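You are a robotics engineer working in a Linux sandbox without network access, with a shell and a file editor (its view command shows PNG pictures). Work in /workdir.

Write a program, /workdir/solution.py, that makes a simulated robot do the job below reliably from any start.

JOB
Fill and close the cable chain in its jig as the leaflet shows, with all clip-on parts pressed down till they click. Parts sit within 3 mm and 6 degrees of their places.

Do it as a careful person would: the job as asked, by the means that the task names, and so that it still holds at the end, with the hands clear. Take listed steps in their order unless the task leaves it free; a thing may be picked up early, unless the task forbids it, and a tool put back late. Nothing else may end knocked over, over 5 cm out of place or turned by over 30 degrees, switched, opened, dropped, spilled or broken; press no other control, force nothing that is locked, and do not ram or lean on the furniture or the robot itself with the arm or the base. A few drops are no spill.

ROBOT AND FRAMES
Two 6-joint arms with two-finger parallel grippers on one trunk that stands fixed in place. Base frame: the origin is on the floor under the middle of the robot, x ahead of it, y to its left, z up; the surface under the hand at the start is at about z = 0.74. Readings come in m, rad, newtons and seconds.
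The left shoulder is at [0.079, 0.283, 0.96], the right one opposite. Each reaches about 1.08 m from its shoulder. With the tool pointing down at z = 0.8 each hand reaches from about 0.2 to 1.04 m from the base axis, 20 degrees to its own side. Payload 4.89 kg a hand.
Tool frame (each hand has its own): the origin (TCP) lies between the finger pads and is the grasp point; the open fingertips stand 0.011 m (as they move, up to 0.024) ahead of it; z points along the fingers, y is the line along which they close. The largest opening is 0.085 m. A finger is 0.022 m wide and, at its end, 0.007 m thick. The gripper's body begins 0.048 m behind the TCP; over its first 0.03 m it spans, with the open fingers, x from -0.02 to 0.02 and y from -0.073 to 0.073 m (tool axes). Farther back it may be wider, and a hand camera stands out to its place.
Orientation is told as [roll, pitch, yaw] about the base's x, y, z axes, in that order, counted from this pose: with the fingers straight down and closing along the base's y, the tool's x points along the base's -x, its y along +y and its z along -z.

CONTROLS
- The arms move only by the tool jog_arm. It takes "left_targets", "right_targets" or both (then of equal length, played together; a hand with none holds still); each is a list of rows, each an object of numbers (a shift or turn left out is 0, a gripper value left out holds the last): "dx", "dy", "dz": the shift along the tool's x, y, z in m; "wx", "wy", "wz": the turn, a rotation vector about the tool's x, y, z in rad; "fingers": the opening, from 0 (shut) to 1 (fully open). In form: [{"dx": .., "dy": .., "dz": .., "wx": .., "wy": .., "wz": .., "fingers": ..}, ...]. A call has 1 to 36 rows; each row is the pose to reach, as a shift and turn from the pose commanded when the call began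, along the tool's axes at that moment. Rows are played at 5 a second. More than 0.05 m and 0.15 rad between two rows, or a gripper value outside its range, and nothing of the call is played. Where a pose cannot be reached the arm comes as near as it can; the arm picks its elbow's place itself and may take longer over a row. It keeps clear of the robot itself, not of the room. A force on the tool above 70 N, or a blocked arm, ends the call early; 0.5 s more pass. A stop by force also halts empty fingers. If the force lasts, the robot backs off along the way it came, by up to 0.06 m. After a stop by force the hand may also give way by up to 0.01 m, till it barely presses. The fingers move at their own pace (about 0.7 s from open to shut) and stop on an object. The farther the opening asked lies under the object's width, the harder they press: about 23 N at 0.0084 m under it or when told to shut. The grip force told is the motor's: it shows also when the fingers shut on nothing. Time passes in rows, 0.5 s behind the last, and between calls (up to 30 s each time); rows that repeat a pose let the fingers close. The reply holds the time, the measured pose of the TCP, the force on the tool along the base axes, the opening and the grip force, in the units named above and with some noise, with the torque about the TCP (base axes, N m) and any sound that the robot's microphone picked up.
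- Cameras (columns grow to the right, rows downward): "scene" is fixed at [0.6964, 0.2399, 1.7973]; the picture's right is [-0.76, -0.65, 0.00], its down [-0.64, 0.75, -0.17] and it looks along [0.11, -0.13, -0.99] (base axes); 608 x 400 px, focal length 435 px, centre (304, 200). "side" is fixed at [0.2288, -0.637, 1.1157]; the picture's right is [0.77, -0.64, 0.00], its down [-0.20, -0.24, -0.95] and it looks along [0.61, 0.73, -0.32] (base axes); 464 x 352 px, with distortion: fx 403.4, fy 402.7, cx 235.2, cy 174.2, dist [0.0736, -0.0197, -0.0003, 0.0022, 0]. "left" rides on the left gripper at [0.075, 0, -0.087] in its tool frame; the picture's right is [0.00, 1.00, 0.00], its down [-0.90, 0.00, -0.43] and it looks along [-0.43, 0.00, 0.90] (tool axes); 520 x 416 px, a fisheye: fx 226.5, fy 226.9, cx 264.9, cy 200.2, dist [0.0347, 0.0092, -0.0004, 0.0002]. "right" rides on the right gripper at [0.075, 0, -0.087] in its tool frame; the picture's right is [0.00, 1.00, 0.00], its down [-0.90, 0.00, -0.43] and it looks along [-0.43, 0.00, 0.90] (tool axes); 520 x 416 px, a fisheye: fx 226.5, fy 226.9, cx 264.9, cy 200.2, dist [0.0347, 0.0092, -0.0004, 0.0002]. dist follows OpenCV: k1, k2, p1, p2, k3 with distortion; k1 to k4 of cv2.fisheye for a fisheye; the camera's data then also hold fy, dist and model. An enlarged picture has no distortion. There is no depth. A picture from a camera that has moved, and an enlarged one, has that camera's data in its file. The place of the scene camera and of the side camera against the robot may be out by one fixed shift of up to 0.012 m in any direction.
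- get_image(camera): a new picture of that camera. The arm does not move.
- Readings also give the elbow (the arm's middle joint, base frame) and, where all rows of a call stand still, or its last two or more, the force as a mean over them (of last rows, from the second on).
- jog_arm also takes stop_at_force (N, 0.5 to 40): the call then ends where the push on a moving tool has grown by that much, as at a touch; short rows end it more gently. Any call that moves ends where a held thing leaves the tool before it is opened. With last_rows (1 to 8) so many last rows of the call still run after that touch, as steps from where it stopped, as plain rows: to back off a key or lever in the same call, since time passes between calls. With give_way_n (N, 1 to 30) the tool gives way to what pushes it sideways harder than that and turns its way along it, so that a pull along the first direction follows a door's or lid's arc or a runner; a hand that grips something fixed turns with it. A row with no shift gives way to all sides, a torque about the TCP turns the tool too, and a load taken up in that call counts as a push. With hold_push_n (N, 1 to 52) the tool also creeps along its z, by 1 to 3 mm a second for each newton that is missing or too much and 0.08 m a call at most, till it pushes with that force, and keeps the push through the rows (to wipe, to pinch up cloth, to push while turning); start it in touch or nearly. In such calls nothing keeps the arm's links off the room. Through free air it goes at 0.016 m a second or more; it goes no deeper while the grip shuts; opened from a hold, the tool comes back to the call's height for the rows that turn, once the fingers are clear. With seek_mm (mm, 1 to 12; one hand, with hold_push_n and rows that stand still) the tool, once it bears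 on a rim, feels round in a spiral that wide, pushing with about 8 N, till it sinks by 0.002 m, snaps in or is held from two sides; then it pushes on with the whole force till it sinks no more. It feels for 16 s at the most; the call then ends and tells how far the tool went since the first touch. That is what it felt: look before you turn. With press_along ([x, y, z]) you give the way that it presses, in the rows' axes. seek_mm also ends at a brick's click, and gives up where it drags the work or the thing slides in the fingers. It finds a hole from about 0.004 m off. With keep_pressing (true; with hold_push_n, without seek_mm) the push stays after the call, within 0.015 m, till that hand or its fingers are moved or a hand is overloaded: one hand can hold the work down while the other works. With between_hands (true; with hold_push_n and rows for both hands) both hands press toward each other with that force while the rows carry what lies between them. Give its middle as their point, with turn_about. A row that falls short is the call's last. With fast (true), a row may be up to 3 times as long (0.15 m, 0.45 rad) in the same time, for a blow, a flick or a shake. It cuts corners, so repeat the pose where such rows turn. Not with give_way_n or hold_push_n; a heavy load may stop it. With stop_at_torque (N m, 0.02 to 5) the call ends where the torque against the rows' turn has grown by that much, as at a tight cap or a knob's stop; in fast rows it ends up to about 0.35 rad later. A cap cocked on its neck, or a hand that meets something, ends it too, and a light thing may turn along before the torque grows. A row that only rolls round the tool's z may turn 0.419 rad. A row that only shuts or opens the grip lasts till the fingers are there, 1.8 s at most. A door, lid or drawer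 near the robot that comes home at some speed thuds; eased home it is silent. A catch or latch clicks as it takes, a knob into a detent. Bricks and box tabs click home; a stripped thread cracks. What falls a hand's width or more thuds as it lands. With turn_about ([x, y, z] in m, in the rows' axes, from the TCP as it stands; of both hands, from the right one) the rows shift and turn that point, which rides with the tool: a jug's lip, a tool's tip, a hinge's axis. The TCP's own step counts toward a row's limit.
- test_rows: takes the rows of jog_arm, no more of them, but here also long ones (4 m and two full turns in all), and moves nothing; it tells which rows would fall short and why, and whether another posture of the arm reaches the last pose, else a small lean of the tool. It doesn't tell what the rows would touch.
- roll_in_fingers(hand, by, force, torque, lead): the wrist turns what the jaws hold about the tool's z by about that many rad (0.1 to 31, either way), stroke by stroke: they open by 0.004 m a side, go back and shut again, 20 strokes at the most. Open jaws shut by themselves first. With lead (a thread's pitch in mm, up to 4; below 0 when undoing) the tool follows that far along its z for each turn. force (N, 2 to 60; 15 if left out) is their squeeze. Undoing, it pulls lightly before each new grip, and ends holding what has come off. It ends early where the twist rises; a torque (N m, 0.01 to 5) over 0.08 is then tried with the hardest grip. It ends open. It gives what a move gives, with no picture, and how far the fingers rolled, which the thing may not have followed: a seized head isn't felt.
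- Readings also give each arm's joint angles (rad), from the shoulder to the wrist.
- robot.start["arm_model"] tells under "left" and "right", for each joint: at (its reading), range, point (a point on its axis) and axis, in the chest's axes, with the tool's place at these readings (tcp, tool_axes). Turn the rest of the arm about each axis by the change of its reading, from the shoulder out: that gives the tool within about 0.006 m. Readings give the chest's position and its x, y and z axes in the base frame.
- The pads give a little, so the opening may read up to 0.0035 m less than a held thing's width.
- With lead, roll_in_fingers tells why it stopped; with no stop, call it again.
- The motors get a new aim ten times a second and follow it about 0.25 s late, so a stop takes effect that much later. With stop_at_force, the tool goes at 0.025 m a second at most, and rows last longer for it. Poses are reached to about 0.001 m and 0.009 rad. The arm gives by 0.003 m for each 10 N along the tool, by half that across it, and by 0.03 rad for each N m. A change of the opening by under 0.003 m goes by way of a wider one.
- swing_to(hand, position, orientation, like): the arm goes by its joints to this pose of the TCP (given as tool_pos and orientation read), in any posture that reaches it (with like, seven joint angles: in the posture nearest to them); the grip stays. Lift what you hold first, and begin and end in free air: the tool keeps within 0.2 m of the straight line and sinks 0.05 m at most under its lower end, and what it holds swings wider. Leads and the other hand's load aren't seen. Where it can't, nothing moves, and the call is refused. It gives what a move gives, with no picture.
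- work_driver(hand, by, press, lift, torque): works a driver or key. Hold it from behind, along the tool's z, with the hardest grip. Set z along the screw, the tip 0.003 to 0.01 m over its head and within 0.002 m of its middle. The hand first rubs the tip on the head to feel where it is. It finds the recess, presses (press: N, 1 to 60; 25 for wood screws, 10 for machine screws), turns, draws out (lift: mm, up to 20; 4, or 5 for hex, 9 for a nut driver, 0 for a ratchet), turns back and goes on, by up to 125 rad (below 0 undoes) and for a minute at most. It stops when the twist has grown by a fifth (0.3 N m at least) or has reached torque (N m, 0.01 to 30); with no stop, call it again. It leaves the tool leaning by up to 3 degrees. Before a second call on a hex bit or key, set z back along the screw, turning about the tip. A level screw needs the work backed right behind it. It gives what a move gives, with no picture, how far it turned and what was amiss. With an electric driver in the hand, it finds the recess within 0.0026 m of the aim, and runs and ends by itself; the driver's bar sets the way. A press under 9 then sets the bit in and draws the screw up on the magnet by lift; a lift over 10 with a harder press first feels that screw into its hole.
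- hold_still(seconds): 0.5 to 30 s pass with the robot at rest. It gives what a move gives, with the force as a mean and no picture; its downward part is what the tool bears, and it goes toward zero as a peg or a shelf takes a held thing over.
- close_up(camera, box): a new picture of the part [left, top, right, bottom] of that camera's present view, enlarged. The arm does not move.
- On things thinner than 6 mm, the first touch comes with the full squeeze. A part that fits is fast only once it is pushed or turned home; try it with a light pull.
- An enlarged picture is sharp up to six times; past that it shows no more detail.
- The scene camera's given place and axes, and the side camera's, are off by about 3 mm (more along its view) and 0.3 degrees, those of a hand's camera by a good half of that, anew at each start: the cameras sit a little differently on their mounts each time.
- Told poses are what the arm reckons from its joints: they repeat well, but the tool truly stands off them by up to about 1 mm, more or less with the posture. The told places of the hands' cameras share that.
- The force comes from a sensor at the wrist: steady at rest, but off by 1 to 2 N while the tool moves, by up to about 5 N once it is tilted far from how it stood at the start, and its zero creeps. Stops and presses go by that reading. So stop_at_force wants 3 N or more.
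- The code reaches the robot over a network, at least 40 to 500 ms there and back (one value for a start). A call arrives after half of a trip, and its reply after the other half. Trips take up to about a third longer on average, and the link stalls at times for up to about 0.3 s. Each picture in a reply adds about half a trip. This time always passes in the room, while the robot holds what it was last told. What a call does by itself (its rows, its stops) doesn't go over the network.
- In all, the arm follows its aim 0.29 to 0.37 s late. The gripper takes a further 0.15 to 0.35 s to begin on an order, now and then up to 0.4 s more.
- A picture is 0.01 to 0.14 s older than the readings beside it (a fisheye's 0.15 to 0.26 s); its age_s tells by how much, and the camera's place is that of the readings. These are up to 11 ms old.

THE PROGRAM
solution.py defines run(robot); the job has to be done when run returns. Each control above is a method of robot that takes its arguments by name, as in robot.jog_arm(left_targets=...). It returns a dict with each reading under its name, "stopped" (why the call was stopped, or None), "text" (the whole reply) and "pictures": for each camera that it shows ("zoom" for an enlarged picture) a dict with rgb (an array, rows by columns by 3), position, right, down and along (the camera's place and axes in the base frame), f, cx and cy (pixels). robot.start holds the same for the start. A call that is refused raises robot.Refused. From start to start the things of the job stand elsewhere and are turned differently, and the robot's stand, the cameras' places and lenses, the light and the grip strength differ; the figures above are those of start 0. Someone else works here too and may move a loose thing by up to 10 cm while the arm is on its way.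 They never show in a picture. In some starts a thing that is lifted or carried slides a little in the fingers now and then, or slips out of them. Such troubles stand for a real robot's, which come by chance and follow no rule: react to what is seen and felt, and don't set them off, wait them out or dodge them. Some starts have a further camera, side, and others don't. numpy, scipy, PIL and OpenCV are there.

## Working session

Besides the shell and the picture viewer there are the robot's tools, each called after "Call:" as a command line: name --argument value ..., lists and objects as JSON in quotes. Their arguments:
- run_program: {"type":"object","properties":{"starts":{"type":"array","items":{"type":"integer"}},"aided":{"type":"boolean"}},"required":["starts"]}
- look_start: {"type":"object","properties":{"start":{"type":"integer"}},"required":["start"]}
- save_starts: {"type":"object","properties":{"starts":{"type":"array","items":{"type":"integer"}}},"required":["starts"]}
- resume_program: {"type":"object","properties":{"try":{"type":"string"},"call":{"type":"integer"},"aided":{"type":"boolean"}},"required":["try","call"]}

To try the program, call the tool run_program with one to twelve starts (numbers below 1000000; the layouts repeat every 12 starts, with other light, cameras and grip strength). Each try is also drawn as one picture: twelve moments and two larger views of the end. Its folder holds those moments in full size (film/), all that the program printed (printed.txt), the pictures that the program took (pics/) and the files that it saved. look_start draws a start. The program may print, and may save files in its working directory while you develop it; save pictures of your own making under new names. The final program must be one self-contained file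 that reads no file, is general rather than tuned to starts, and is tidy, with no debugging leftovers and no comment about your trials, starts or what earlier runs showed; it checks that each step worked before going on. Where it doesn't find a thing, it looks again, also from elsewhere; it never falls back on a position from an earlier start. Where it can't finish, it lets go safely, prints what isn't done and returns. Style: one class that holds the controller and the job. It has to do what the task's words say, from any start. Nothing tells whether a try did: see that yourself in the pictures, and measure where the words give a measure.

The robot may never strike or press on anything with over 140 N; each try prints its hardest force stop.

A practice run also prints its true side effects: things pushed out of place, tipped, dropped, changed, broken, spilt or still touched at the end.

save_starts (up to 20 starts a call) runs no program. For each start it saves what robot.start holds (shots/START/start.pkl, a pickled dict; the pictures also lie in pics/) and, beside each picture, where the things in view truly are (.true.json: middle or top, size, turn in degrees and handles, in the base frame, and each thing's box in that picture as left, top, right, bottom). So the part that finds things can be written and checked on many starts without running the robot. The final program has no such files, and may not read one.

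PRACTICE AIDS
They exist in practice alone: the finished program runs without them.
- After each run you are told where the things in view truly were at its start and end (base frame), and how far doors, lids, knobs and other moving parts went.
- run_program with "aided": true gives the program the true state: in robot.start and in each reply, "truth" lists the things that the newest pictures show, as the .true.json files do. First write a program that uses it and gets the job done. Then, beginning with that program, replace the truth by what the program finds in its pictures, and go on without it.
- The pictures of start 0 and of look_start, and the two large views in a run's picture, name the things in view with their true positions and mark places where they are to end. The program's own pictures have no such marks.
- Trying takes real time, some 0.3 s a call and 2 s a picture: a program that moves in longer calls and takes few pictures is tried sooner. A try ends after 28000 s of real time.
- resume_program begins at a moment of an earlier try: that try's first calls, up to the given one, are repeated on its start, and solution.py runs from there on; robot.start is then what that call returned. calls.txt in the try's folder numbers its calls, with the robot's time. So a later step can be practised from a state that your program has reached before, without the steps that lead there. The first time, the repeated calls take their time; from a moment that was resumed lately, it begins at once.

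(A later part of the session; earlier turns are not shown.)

View /workdir/pics/a.png

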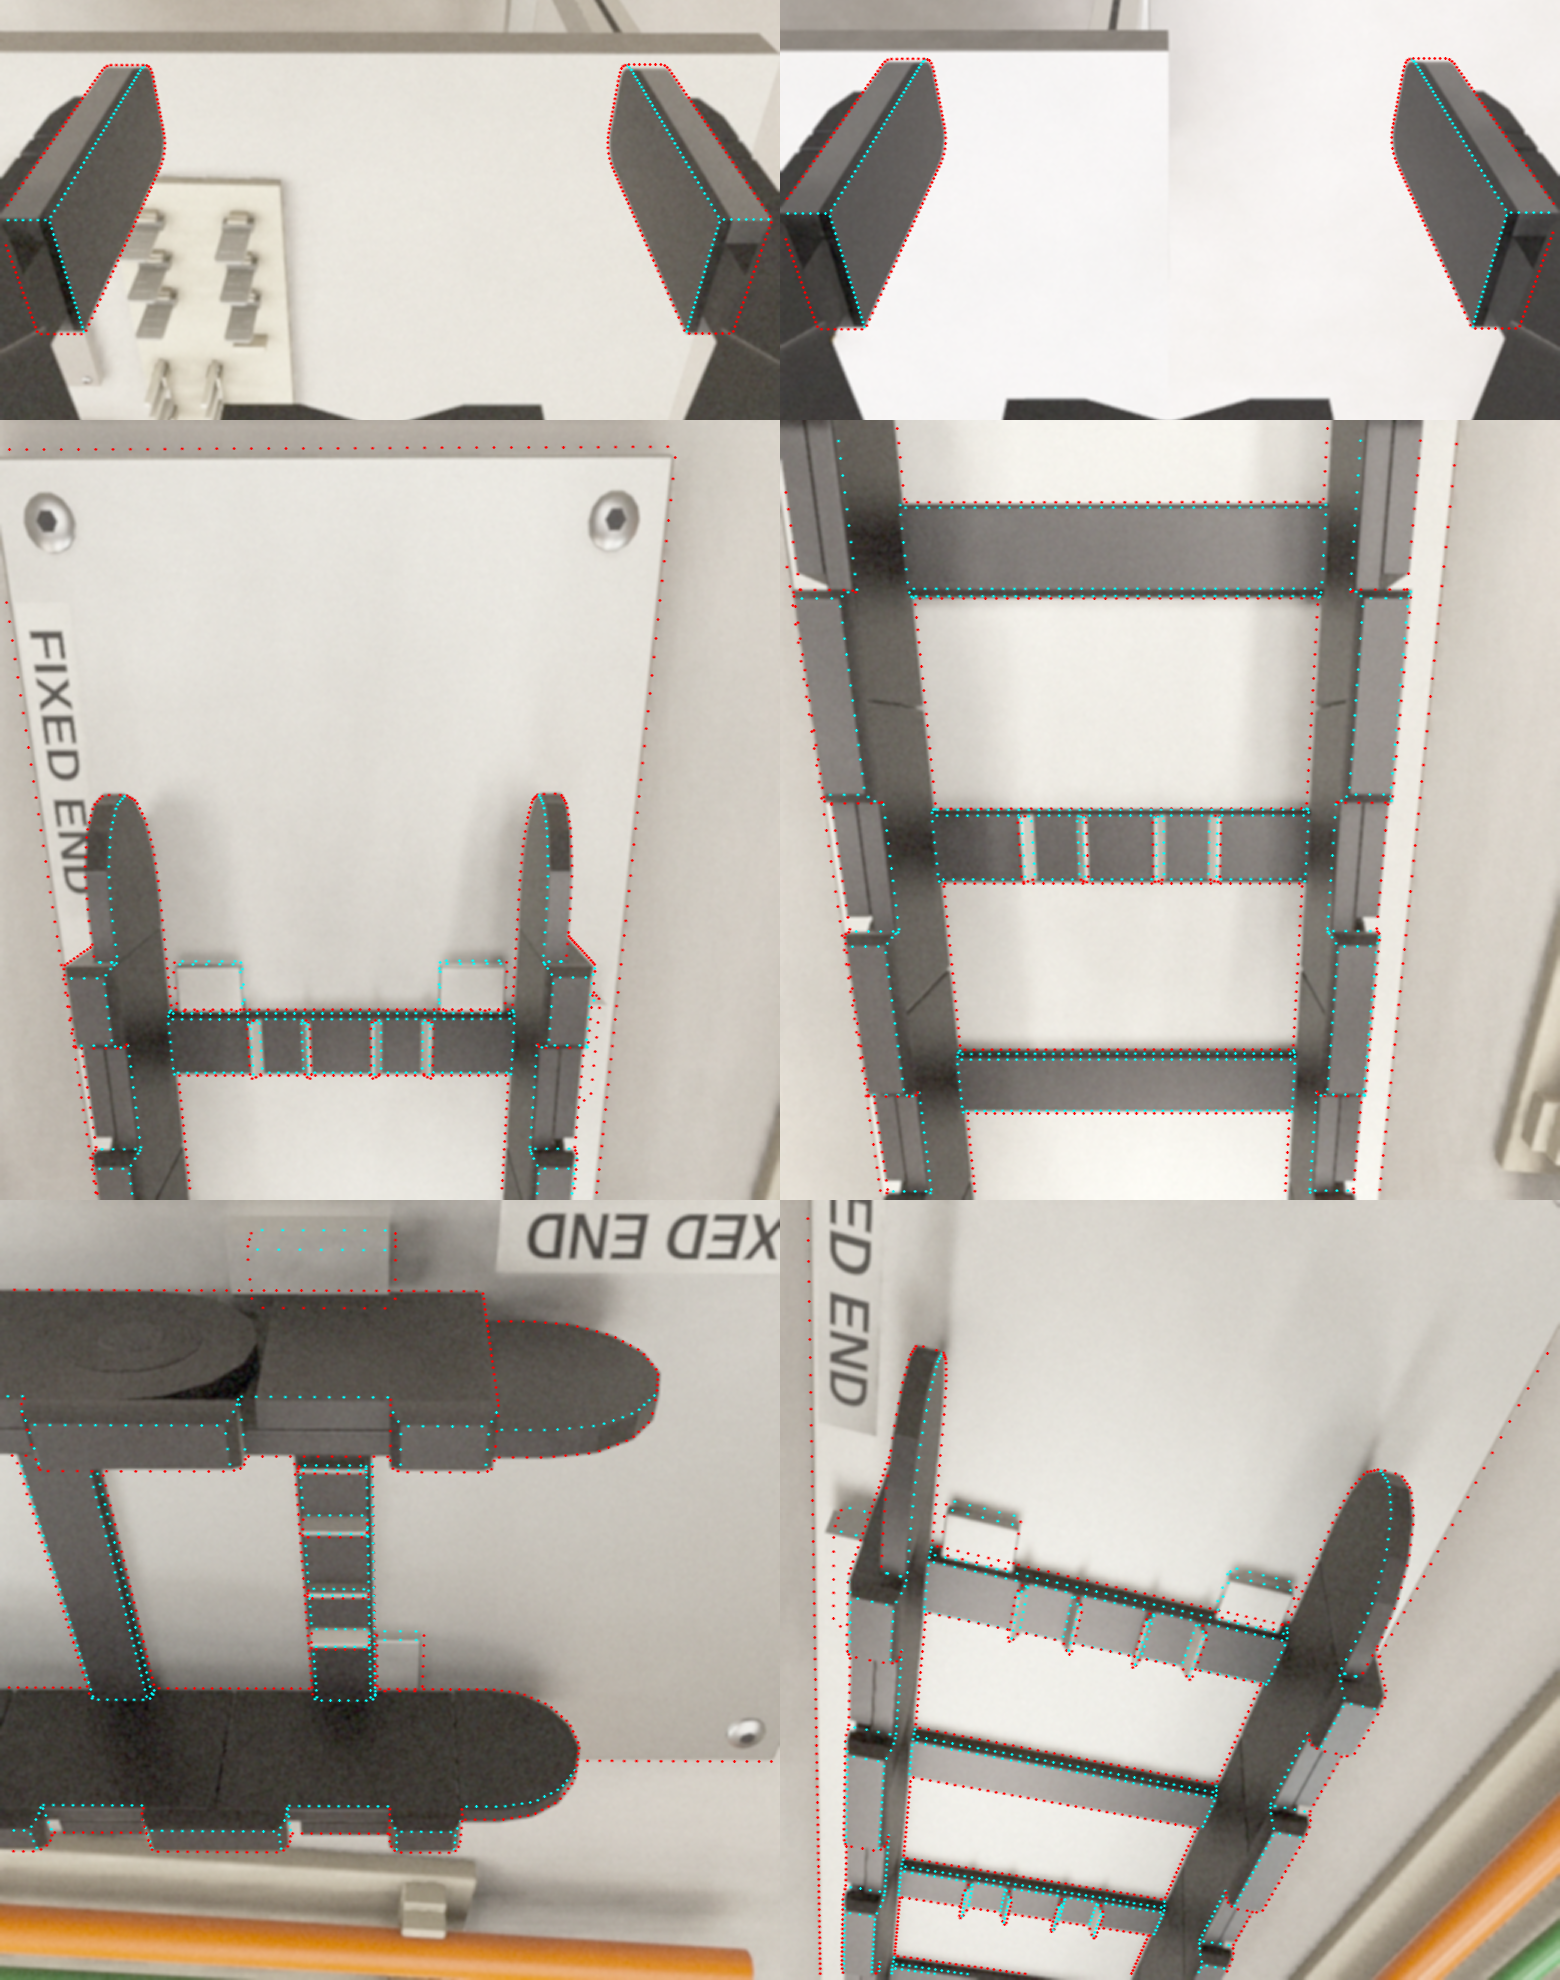

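```bash
cd /workdir && ls && cat build.py && cat src/a_geometry.py
```

```text
E0.npy
__pycache__
build.py
core.py
dbg.py
kin.py
lib.py
mont.py
pics
runs
shots
solution.py
src
start0
t.py
view.py
import glob
open('/workdir/core.py','w').write(''.join(open(f).read() for f in sorted(glob.glob('/workdir/src/*.py'))))
"""Fill and close the cable chain as its leaflet shows.

Every part has a small solid model. It is found by matching that model's edges in the pictures, gripped in a way
that also suits its seat (by way of the other hand where one grip cannot do both), and pressed home till it clicks.
Lengths are in millimetres, angles in radians, poses are 4 x 4 matrices in the base frame.
"""
from functools import lru_cache
from itertools import product
from types import SimpleNamespace as Record

import cv2
import numpy as np
from scipy.spatial import ConvexHull
from scipy.spatial.transform import Rotation

# ---------------------------------------------------------------- poses

X, Y, Z = np.eye(3)
PI = np.pi


def pose(shift=(0, 0, 0), turn=(0, 0, 0)):
    result = np.eye(4)
    result[:3, :3] = Rotation.from_rotvec(turn).as_matrix()
    result[:3, 3] = shift
    return result


def turned(turn):
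    return pose(turn=turn)


def turn_of(frame):
    return Rotation.from_matrix(frame[:3, :3]).as_rotvec()


def apply(frame, points):
    return np.asarray(points) @ frame[:3, :3].T + frame[:3, 3]


def length(vectors):
    return np.linalg.norm(vectors, axis=-1)


def unit(vectors):
    return vectors / (length(vectors)[..., None] + 1e-12)


def turn_between(a, b):
    """The shortest turn that takes direction a to direction b."""
    axis = np.cross(a, b)
    return unit(axis) * np.arctan2(length(axis), a @ b)


def turned_about(point, turn):
    return pose(point, turn) @ pose(-np.asarray(point))


def grid(xs, ys, zs):
    return np.stack(np.meshgrid(xs, ys, zs, indexing="ij"), -1).reshape(-1, 3).astype(float)


def span(half, step):
    """Evenly spaced values from about -half to half, with 0 among them."""
    count = int(half / step + 1e-6)
    return np.arange(-count, count + 1) * step


def ramp(values, zero, one):
    return np.clip((values - zero) / (one - zero), 0, 1)


inv = np.linalg.inv

# ---------------------------------------------------------------- shapes made of convex solids


def box(xs, ys, zs):
    return grid(xs, ys, zs)


def prism(axis, ends, outline):
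    return np.array([np.insert(np.array(corner, float), axis, end) for end in ends for corner in outline])


def mirrored(axis, solids):
    return solids + [solid * (1 - 2 * np.eye(3)[axis]) for solid in solids]


def both_halves(outline):
    return outline + [(-a, b) for a, b in outline]


def faces_and_edges(corners):
    """The planes of a convex solid, and its edges as (start, end, one normal, other normal)."""
    hull = ConvexHull(corners)
    edges = []
    for a, neighbours in enumerate(hull.neighbors):
        for opposite, b in enumerate(neighbours):
            if a < b and hull.equations[a, :3] @ hull.equations[b, :3] < 0.9999:
                ends = corners[np.delete(hull.simplices[a], opposite)]
                edges.append((*ends, hull.equations[a, :3], hull.equations[b, :3]))
    return np.unique(hull.equations.round(5) + 0.0, axis=0), edges


def depth_outside(shape, points):
    """About how far each point lies outside the shape; below zero inside."""
    return np.maximum.reduceat(shape.planes[:, :3] @ points.T + shape.planes[:, 3:], shape.firsts).min(0)


def make_shape(solids, spacing=1.0):
    """A shape holds its solids' planes, and points spread along those edges that lie in the open."""
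    described = [faces_and_edges(solid) for solid in solids]
    corners = np.vstack(solids)
    low, high = corners.min(0), corners.max(0)
    shape = Record(solids=solids, corners=corners, low=low, high=high, middle=(low + high) / 2, spacing=spacing,
                   radius=length(high - low) / 2, planes=np.vstack([planes for planes, _ in described]),
                   firsts=np.cumsum([0] + [len(planes) for planes, _ in described[:-1]]))
    samples = []
    for start, end, one, other in (edge for _, edges in described for edge in edges):
        count = max(1, round(length(end - start) / spacing))
        along = start + np.outer((np.arange(count) + 0.5) / count, end - start)
        samples.append(np.stack(np.broadcast_arrays(along, unit(end - start), one, other)))
    points, tangents, one, other = np.concatenate(samples, axis=1)
    cosine = (one * other).sum(1)[:, None]
    covered = [depth_outside(shape, points + 0.03 * a - 0.1 * unit(b - a * cosine)) < 0
               for a, b in ((one, other), (other, one))]
    shape.outer = ~covered[0] & ~covered[1]
    hollow = (covered[0] != covered[1]) & (depth_outside(shape, points + 0.1 * (one + other)) < 0)
    keep = shape.outer | hollow
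    shape.points, shape.tangents, shape.outer = points[keep], tangents[keep], shape.outer[keep]
    shape.normals = np.stack([one[keep], other[keep]])
    shape.sharp = cosine[keep, 0] < 0.8
    return shape


def thing(shape, frame):
    return Record(shape=shape, pose=frame)


def middle(item):
    return apply(item.pose, item.shape.middle)


def lowest(item):
    return apply(item.pose, item.shape.corners)[:, 2].min()


def gap(item, others, most=6.0):
    """The narrowest gap between a thing and the others, as far as it is under `most`."""
    for other in others:
        if length(middle(item) - middle(other)) < item.shape.radius + other.shape.radius + most:
            for a, b in ((item, other), (other, item)):
                points = apply(inv(b.pose) @ a.pose, a.shape.points)
                near = ((points > b.shape.low - most) & (points < b.shape.high + most)).all(1)
                if near.any():
                    most = min(most, depth_outside(b.shape, points[near]).min())
                if most < 0:
                    return most
    return most


def in_sight(points, eye, blockers):
    """Which of the points have a free line to the eye."""
    free = np.ones(len(points), bool)
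    rays = unit(eye - points)
    for blocker in blockers:
        shape, back = blocker.shape, inv(blocker.pose)
        near = free & (length(np.cross(middle(blocker) - points, rays)) < shape.radius)
        if near.any():
            start = shape.planes[:, :3] @ apply(back, points[near]).T + shape.planes[:, 3:] + 0.02
            fall = start - (shape.planes @ np.append(apply(back, eye), 1))[:, None] - 0.02
            crossing = start / np.where(fall == 0, 1e-9, fall)
            enters = np.maximum.reduceat(np.where(fall >= 0, crossing, 0), shape.firsts)
            leaves = np.minimum.reduceat(np.where(fall < 0, crossing, 1), shape.firsts)
            free[near] = ~(np.maximum(enters, 0) < np.minimum(leaves, 1)).any(0)
    return free
```

```bash
cd /workdir && cat src/b_models.py src/c_vision.py
```

```text
# ---------------------------------------------------------------- the things of the job
# As a part sits in the chain, its x runs along the chain, its y across it and its z up from its underside.

TABLE = 740.0
PLATE = 8.0
CABLE_RADIUS = {"orange cable": 7.0, "green cable": 5.0, "grey cable": 6.0}
CABLE_HALF = 186.0


def rod(axis, ends, radius, at=(0, 0), sides=24):
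    angles = np.arange(sides) * 2 * PI / sides
    return prism(axis, ends, np.array(at) + radius * np.c_[np.cos(angles), np.sin(angles)])


def chain_solids():
    bar = prism(1, (-37, 37), both_halves([(7, 0), (7, 3), (6, 4)]))
    ribs = mirrored(1, [prism(0, (-6, 6), [(4.5, 4), (5.3, 4), (6.6, 8), (5.9, 8)])])
    arc = np.linspace(-PI / 2, PI / 2, 9)
    tongue = prism(1, (37, 41), [(125, 0), (125, 36), *zip(133 + 18 * np.cos(arc), 18 + 18 * np.sin(arc))])
    crests = [np.vstack([box((a, b), (37, 45.5), (36, 39)), box((a + 1.4, b - 1.4), (38, 44.5), (42,))])
              for a, b in ((10.4, 39.6), (60.4, 89.6), (110.4, 125))]
    side = [box((-125, 125), (37, 45.5), (0, 36)), *mirrored(0, [tongue, *crests])]
    side += [rib + (x, 13, 0) for x in (-100, 0, 100) for rib in ribs]
    return [bar + x * X for x in span(100, 50)] + mirrored(1, side)


def plate_solids():
    stops = [box((107.5, 117.5), (21, 35), (0, 3)), box((89, 111), (46, 54), (0, 8))]
    return [box((-205, 205), (-59.5, 59.5), (-PLATE, 0)), *mirrored(0, mirrored(1, stops))]


def tray_solids():
    socket = [box((-7, 7), (-9, 9), (-2.4, 3.6)), *mirrored(1, [box((-7, 7), (4.8, 7.3), (3.6, 6.6))])]
    cheeks = mirrored(0, mirrored(1, [box((3.3, 5.8), (21.5, 33.5), (0, 13))]))
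    holders = [apply(spot, solid) for kind, spot in TRAY_SPOTS for solid in (cheeks if kind == "comb" else socket)]
    return [box((-141, 141), (-62, 62), (0, PLATE)), box((16, 24), (20, 44), (PLATE, 19)), *holders]


def cable_rack_solids():
    post = [box((85, 97), (-46, 46), (6, 16))]
    for y, radius in zip((-32, 0, 32), CABLE_RADIUS.values()):
        post += [cheek + y * Y for cheek in mirrored(1, [box((85, 97), (radius + 0.8, radius + 3.8), (16, 24))])]
    return [box((-104, 104), (-48, 48), (0, 6)), *mirrored(0, post)]


def bracket_solids():
    rib = [box((2.9, 5.4), (37, 41.5), (4, 26)), prism(1, (37, 41.5), [(2.9, 26), (5.4, 26), (6.6, 30), (4.8, 30)])]
    side = [box((-28, 0), (41.5, 45.5), (1.5, 36.5)), box((0, 28), (41.5, 45.5), (0, 36.5)),
            rod(2, (4, 4.15), 4.2, (21.5, 28)), *(solid + 7 * X for solid in mirrored(0, rib))]
    return [box((0, 28), (-41.5, 41.5), (0, 4)), *mirrored(1, side)]


def separator_solids():
    return [prism(1, (-1.6, 1.6), both_halves([(10, 7.6), (10, 32), (8.5, 35)])),
            prism(0, (-11, 11), both_halves([(4, 3.6), (4, 5.6), (2.7, 7.6)])),
            *mirrored(0, [prism(1, (-4, 4), [(7.3, 3.6), (7.3, 2.6), (9, 0), (11, 0), (11, 3.6)])])]


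def comb_solids():
    teeth = [prism(0, (-2.5, 2.5), both_halves([(4.85, 2.5), (4.85, 32), (2.8, 36)])) + 13 * Y,
             prism(0, (-2.5, 2.5), [(34.2, 2.5), (34.2, 32), (36.2, 36), (41, 36), (41, 2.5)])]
    return [box((-2.5, 2.5), (-41, 41), (0, 2.5)), *mirrored(1, teeth)]


def crossbar_solids():
    end = [prism(0, (-8, 8), [(33.7, 7), (36.7, 7), (36.7, 2.5), (35.2, 0), (33.7, 0)]),
           box((-5, 5), (38.3, 41.5), (12, 12.15))]
    return [np.vstack([box((-9.9, 9.9), (-45.5, 45.5), (7, 11)), box((-9.1, 9.1), (-44.7, 44.7), (12,))]),
            *mirrored(1, end)]


TRAY_SPOTS = [("separator", pose((x, y, 10.4), PI / 2 * Z)) for x in (-28.5, -68.5, -108.5) for y in (-32, 32)]
TRAY_SPOTS += [("comb", pose((90, y, PLATE), PI / 2 * Z)) for y in (-45, -1)]

SHAPES = {
    "chain": make_shape(chain_solids(), 2.0),
    "plate": make_shape(plate_solids(), 3.0),
    "tray": make_shape(tray_solids(), 2.0),
    "bar rack": make_shape([box((-127, 127), (-57.5, 57.5), (0, PLATE)),
                            *mirrored(1, [box((-123, 123), (18.5, 26.5), (PLATE, 19))])], 2.0),
    "cable rack": make_shape(cable_rack_solids(), 2.0),
    "separator": make_shape(separator_solids()),
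    "black bracket": make_shape(bracket_solids()),
    "blue bracket": make_shape(bracket_solids()),
    "comb": make_shape(comb_solids()),
    "crossbar": make_shape(crossbar_solids()),
    "marker": make_shape([box((-11, 11), (-7.7, 7.7), (10, 19)), *mirrored(1, [box((-11, 11), (4.6, 7.7), (0, 10))])]),
    **{kind: make_shape([rod(0, (-CABLE_HALF, CABLE_HALF), radius)], 4.0) for kind, radius in CABLE_RADIUS.items()},
}

# The leaflet's steps in their order: each part with its seat in the chain's frame (x toward the moving end,
# y away from the robot, z up from the jig's plate).
STEPS = [
    [("separator", pose((x, y, 0.4))) for x in (-100, 0, 100) for y in (13, -13)],
    [("black bracket", pose((-153.5, 0, 0), PI * Z)), ("blue bracket", pose((153.5, 0, 0)))],
    [("comb", pose((x, 0, 4))) for x in (-160.5, 160.5)],
    [(kind, pose((0, y, 4 + CABLE_RADIUS[kind]))) for kind, y in zip(CABLE_RADIUS, (26, 0, -26))],
    [("crossbar", pose((x, 0, 29))) for x in span(100, 50)],
    [("marker", pose((-25, -41.25, 32)))],
]

# ---------------------------------------------------------------- the hand

HANDS = ("left", "right")
OTHER = {"left": "right", "right": "left"}
SIDE = {"left": 1, "right": -1}
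FULL_OPENING = 85.0
FINGERS_DOWN = turned(PI * Y)


def tip_lead(opening):
    """How far the fingertips stand ahead of the TCP: they swing on an arc."""
    return np.sqrt(57.5 ** 2 - (opening / 2 - 5.7) ** 2) - 33.3


def pad_solids(opening):
    tip, arc = tip_lead(opening), np.linspace(0, PI / 2, 4)
    outline = both_halves([(11, tip - 37.5), *zip(7 + 4 * np.cos(arc), tip - 4 + 4 * np.sin(arc))])
    return mirrored(1, [prism(1, (opening / 2, opening / 2 + 6.6), outline)])


@lru_cache(None)
def hand_shape(opening):
    """The room that the gripper and its camera take up."""
    tip, y = tip_lead(opening), opening / 2
    finger = [box((-11, 11), (y, y + 8), (tip - 37.5, tip)),
              np.vstack([box((-7.5, 7.5), (y + 6, y + 13), (tip - 6,)),
                         box((-15, 15), (y + 1, y + 34), (tip - 38, tip - 54))]),
              np.vstack([box((-15, 15), (y + 1, y + 34), (tip - 45,)), box((-20, 20), (6, 66 + y / 6), (-60, -80))])]
    body = [box((-20, 20), (-42, 42), (-102, -48)), box((-38, 38), (-38, 38), (-200, -100)),
            box((-57, -30), (-20, 20), (-120, -82)), prism(1, (-15, 15), [(62, -93), (90, -81), (102, -105), (38, -128)])]
    return make_shape(mirrored(1, finger) + body, 2.5)


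# ---------------------------------------------------------------- seeing


def camera_pose(picture):
    frame = pose(1000 * np.asarray(picture["position"]))
    frame[:3, :3] = Rotation.from_matrix(np.c_[picture["right"], picture["down"], picture["along"]]).as_matrix()
    return frame


def make_view(picture, frame, hands):
    """A distortion-free picture with its camera's pose, and the hands that may stand in its way."""
    rgb = cv2.GaussianBlur(picture["rgb"].astype(np.float32), (0, 0), 0.8)
    pixels = rgb[::4, ::4].reshape(-1, 3)
    paleness = pixels.min(1)
    low, high = np.percentile(paleness, (60, 90))
    white = pixels[(paleness >= low) & (paleness <= high)].mean(0)
    return Record(rgb=rgb, white=white, pose=frame, eye=frame[:3, 3], f=picture["f"], hands=hands, tints={},
                  centre=np.array([picture["cx"], picture["cy"]]) - 0.5, size=np.array(rgb.shape[1::-1]))


def project(view, points):
    local = (points - view.eye) @ view.pose[:3, :3]
    return view.f * local[..., :2] / np.maximum(local[..., 2:], 1) + view.centre


def on_level(view, pixels, z):
    """Where the pixels' lines of sight meet the level z."""
    rays = np.c_[(pixels - view.centre) / view.f, np.ones(len(pixels))] @ view.pose[:3, :3].T
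    return view.eye + rays * (z - view.eye[2]) / np.minimum(rays[:, 2:], -0.01)


def in_frame(view, pixels, border=3):
    return ((pixels > border) & (pixels < view.size - 1 - border)).all(-1)


def pixels_per_mm(view, point):
    return view.f / max((point - view.eye) @ view.pose[:3, 2], 20)


def sample(image, pixels):
    return cv2.remap(image, pixels.astype(np.float32), None, cv2.INTER_LINEAR, borderMode=cv2.BORDER_REPLICATE)


def tint(view, kind):
    """For each pixel, how well (0 to 1) its colour suits that kind of thing."""
    if kind not in view.tints:
        red, green, blue = np.moveaxis(view.rgb / view.white, 2, 0)
        light = (red + green + blue) / 3
        red, green, blue = (channel / (light + 0.15) for channel in (red, green, blue))
        plain = ramp(np.ptp([red, green, blue], axis=0), 0.36, 0.22)
        if kind == "blue bracket":
            suits = ramp(blue - red, 0.1, 0.25)
        elif kind == "marker":
            suits = ramp(green - blue, 0.2, 0.4) * ramp(abs(red - green), 0.5, 0.35)
        elif kind == "orange cable":
            suits = ramp(red - green, 0.15, 0.35)
        elif kind == "green cable":
            suits = ramp(green - red, 0.08, 0.25) * ramp(green - blue, 0, 0.1)
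        elif kind in ("grey cable", "separator"):
            suits = ramp(light, 0.95, 0.78) * ramp(light, 0.12, 0.25) * plain
        elif kind in ("chain", "crossbar", "black bracket"):
            suits = ramp(light, 0.8, 0.55) * plain
        else:
            suits = ramp(light, 0.25, 0.45) * plain
        view.tints[kind] = suits.astype(np.float32)
    return view.tints[kind]


def cover(view, items):
    """The pixels that the things cover."""
    mask = np.zeros(view.rgb.shape[:2], np.uint8)
    for item in items:
        for solid in item.shape.solids:
            corners = apply(item.pose, solid)
            if ((corners - view.eye) @ view.pose[:3, 2]).min() > 5:
                outline = cv2.convexHull(np.round(project(view, corners) * 4).astype(np.int32))
                cv2.fillConvexPoly(mask, outline, 1, shift=2)
    return mask > 0


def seen_edges(view, item, blockers=None):
    """A thing's edge points that face the camera; with blockers, only those that the picture can show."""
    shape = item.shape
    facing = (shape.normals * (apply(inv(item.pose), view.eye) - shape.points)).sum(2) > 0
    outline = (facing[0] != facing[1]) & shape.outer
    index = np.flatnonzero(outline | (shape.sharp & facing.any(0)))
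    points = apply(item.pose, shape.points[index])
    if blockers is None:
        keep = in_sight(points, view.eye, [item])
    else:
        keep = in_frame(view, project(view, points))
        keep[keep] = in_sight(points[keep], view.eye, [item, *blockers, *view.hands])
    index, points = index[keep], points[keep]
    pixels = project(view, points)
    along = project(view, points + shape.tangents[index] @ item.pose[:3, :3].T) - pixels
    stretch = np.minimum(length(along) / pixels_per_mm(view, middle(item)), 1)
    return Record(points=points, pixels=pixels, across=unit(along[:, ::-1] * (1, -1)), outline=outline[index],
                  weight=stretch * np.where(outline[index], 1, 0.35))


def steps_across(view, edges, reach):
    """Along a short line across each edge point: where (in pixels) the colour steps, and how clearly (0 to 1)."""
    offsets = span(reach + 2, 0.7)
    line = edges.pixels[:, None] + offsets[:, None] * edges.across[:, None]
    aside = 1.5 * (edges.across[:, ::-1] * (1, -1))[:, None]
    colours = sum(sample(view.rgb, line + k * aside) for k in (-1, 0, 1)) / 3
    slope = length(colours[:, 2:] - colours[:, :-2]) / 2.4
    before, here, after = slope[:, :-2], slope[:, 1:-1], slope[:, 2:]
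    peak = (here > before) & (here >= after)
    shift = np.where(peak, 0.35 * (after - before) / np.maximum(2 * here - before - after, 1e-6), 0)
    nearby = cv2.dilate(here, np.ones((1, 13), np.uint8))
    return offsets[2:-2] + shift, peak * here ** 2 / (here ** 2 + 2.0 ** 2 + (0.3 * nearby) ** 2)


def fit(item, views, blockers, reach, slack, axes=np.eye(3)):
    """Move a thing's model onto the edges in the pictures, from up to `reach` off, and return its pose.

    `slack` tells how far it may be expected to shift along and turn about each of the axes.
    """
    frame, total, stiffness = item.pose, np.zeros(6), 1 / np.square(slack)
    for stage in (reach, reach / 2, reach / 4, 0):
        pivot = apply(frame, item.shape.middle)
        found = []
        for view in views:
            edges = seen_edges(view, thing(item.shape, frame), blockers)
            if len(edges.points):
                scale = pixels_per_mm(view, edges.points.mean(0))
                moves = [*axes.T, *(np.cross(axis, edges.points - pivot) for axis in axes.T)]
                slopes = np.stack([((project(view, edges.points + 1e-3 * move) - edges.pixels) * edges.across).sum(1)
                                   for move in moves], 1) * 1e3
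                width = max(stage * scale, 2.0)
                trust = edges.weight / (0.6 * scale + 1.0) ** 2
                found.append((slopes, width, trust, *steps_across(view, edges, 1.3 * width)))
        change = np.zeros(6)
        for focus in (0.7, 0.7, 0.6, 0.5, 0.4, 0.4):
            matrix, pull = np.diag(stiffness), -stiffness * total
            for slopes, width, trust, offsets, clearness in found:
                share = clearness * np.exp(-0.5 * ((offsets - (slopes @ change)[:, None]) / (focus * width)) ** 2)
                amount = share.sum(1) + 1e-9
                weighted = slopes.T * (trust * amount / (amount + 0.3))
                matrix = matrix + weighted @ slopes
                pull = pull + weighted @ ((share * offsets).sum(1) / amount)
            change = np.linalg.solve(matrix, pull)
        total += change
        frame = pose(axes @ change[:3]) @ turned_about(pivot, axes @ change[3:]) @ frame
    return frame


def judge(kind, item, views, blockers):
    """How well a pose agrees with the pictures: `quality` from 0 to 1 in the worse one, `merit` to rank rivals."""
    qualities, merit = [], 0.0
    for view in views:
        edges = seen_edges(view, item, blockers)
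        if edges.weight.sum() * item.shape.spacing < 12:
            continue
        scale = pixels_per_mm(view, middle(item))
        tolerance = max(1.0, 0.35 * scale)
        offsets, clearness = steps_across(view, edges, 3 * tolerance)
        hit = ramp((clearness * np.exp(-0.5 * (offsets / tolerance) ** 2)).max(1), 0.1, 0.7)
        suits = tint(view, kind)[cover(view, [item]) & ~cover(view, view.hands)]
        weight = edges.weight * np.where(edges.outline, 1, 0.3)
        qualities.append(hit @ weight / weight.sum() * ramp(suits.mean() if len(suits) else 1, 0, 0.6))
        merit += (hit - np.where(edges.outline, 0.55, 0.4)) @ edges.weight * item.shape.spacing
        merit += 0.15 * (suits - 0.7).sum() / scale ** 2
    return Record(shape=item.shape, pose=item.pose, quality=min(qualities, default=0.0), merit=merit)


def evidence(view, kind, known, shrink):
    """Small maps of what the known things leave unexplained: edges in eight directions, and last the colour."""
    def small(image):
        return cv2.resize(image.astype(np.float32), None, fx=shrink, fy=shrink, interpolation=cv2.INTER_AREA)

    rgb = small(view.rgb)
    dx, dy = (cv2.Sobel(rgb, cv2.CV_32F, a, 1 - a) / 8 for a in (1, 0))
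    power = (dx ** 2 + dy ** 2).mean(2)
    strength = power / (power + 3.0 ** 2 + 0.3 * cv2.dilate(power, np.ones((3, 3), np.uint8)))
    explained = np.zeros((8, *power.shape), np.uint8)
    for item in known:
        edges = seen_edges(view, item, known)
        columns, rows = np.minimum((edges.pixels + 0.5) * shrink, np.array(power.shape[::-1]) - 1).astype(int).T
        for offset in (-1, 0, 1):
            explained[(direction_bins(edges) + offset) % 8, rows, columns] = 1
    hidden = small(cover(view, view.hands)) > 0
    maps = []
    for k in range(8):
        share = ((np.cos(k * PI / 8) * dx + np.sin(k * PI / 8) * dy) ** 2).mean(2) / (power + 1e-6)
        response = (1.3 * strength * share ** 4).astype(np.float32)
        response[cv2.dilate(explained[k], np.ones((3, 3), np.uint8)) > 0] *= 0.3
        response = 0.4 * response + 0.6 * cv2.dilate(response, np.ones((3, 3), np.uint8))
        maps.append(np.where(hidden, 0.2, response))
    suits = tint(view, kind)
    alike = [item for item in known if (mask := cover(view, [item])).any() and suits[mask].mean() > 0.5]
    maps.append(np.where(hidden, 0.3, small(np.where(cover(view, alike), 0.5 * suits, suits))))
    return np.array(maps, np.float32)


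def direction_bins(edges):
    return np.round(np.arctan2(edges.across[:, 1], edges.across[:, 0]) * 8 / PI).astype(int) % 8


def grain(shape):
    """The step in which a shape is searched for."""
    return np.clip(shape.radius / 40, 0.8, 2.5)


def prepare(views, kind, shape, near, known):
    """Each view with its evidence maps, at about one pixel for each step of the search."""
    shrinks = [min(1.0, 1 / (grain(shape) * pixels_per_mm(view, near))) for view in views]
    return [(view, shrink, evidence(view, kind, known, shrink)) for view, shrink in zip(views, shrinks)]


def evenly(weights, count):
    """Indices spread evenly by weight."""
    return np.searchsorted(np.cumsum(weights), (np.arange(count) + 0.5) / count * weights.sum())


def inner_points(shape, count=16):
    points = np.random.default_rng(0).uniform(shape.low, shape.high, (600, 3))
    return points[depth_outside(shape, points) < -0.8][:count]


def search(shape, prepared, spots, stances):
    """Try each stance (a pose about the origin) at each spot. Returns (score, pose) for each stance's best spot."""
    near, inner = spots.mean(0), inner_points(shape)
    layers = []
    for view, shrink, maps in prepared:
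        margin = int(2.5 * shape.radius * pixels_per_mm(view, near) * shrink) + 2
        cells = np.clip((project(view, spots) + 0.5) * shrink, 0, np.array(maps.shape[:0:-1]) - 1).astype(int)
        first, size = cells.min(0), np.ptp(cells, axis=0) + 1
        padded = np.pad(maps, ((0, 0), (margin, margin), (margin, margin)), constant_values=0.2)
        layers.append((view, shrink, padded, margin, first, size, (cells - first) @ (1, size[0])))
    results = []
    for stance in stances:
        item, score = thing(shape, pose(near) @ stance), 0
        for view, shrink, padded, margin, first, (columns, rows), cells in layers:
            edges = seen_edges(view, item)
            chosen = evenly(edges.weight, 64)
            pixels = np.vstack([edges.pixels[chosen], project(view, apply(item.pose, inner))])
            offsets = np.clip(np.round((pixels - project(view, near)) * shrink), -margin, margin).astype(int)
            total = np.zeros((rows, columns), np.float32)
            for k, (u, v) in zip([*direction_bins(edges)[chosen], *[8] * len(inner)], offsets + first + margin):
                total += padded[k, v:v + rows, u:u + columns]
            score = score + total.ravel()[cells] / (len(pixels) * len(layers))
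        best = score.argmax()
        results.append((score[best], pose(spots[best]) @ stance))
    return sorted(results, key=lambda result: -result[0])
```

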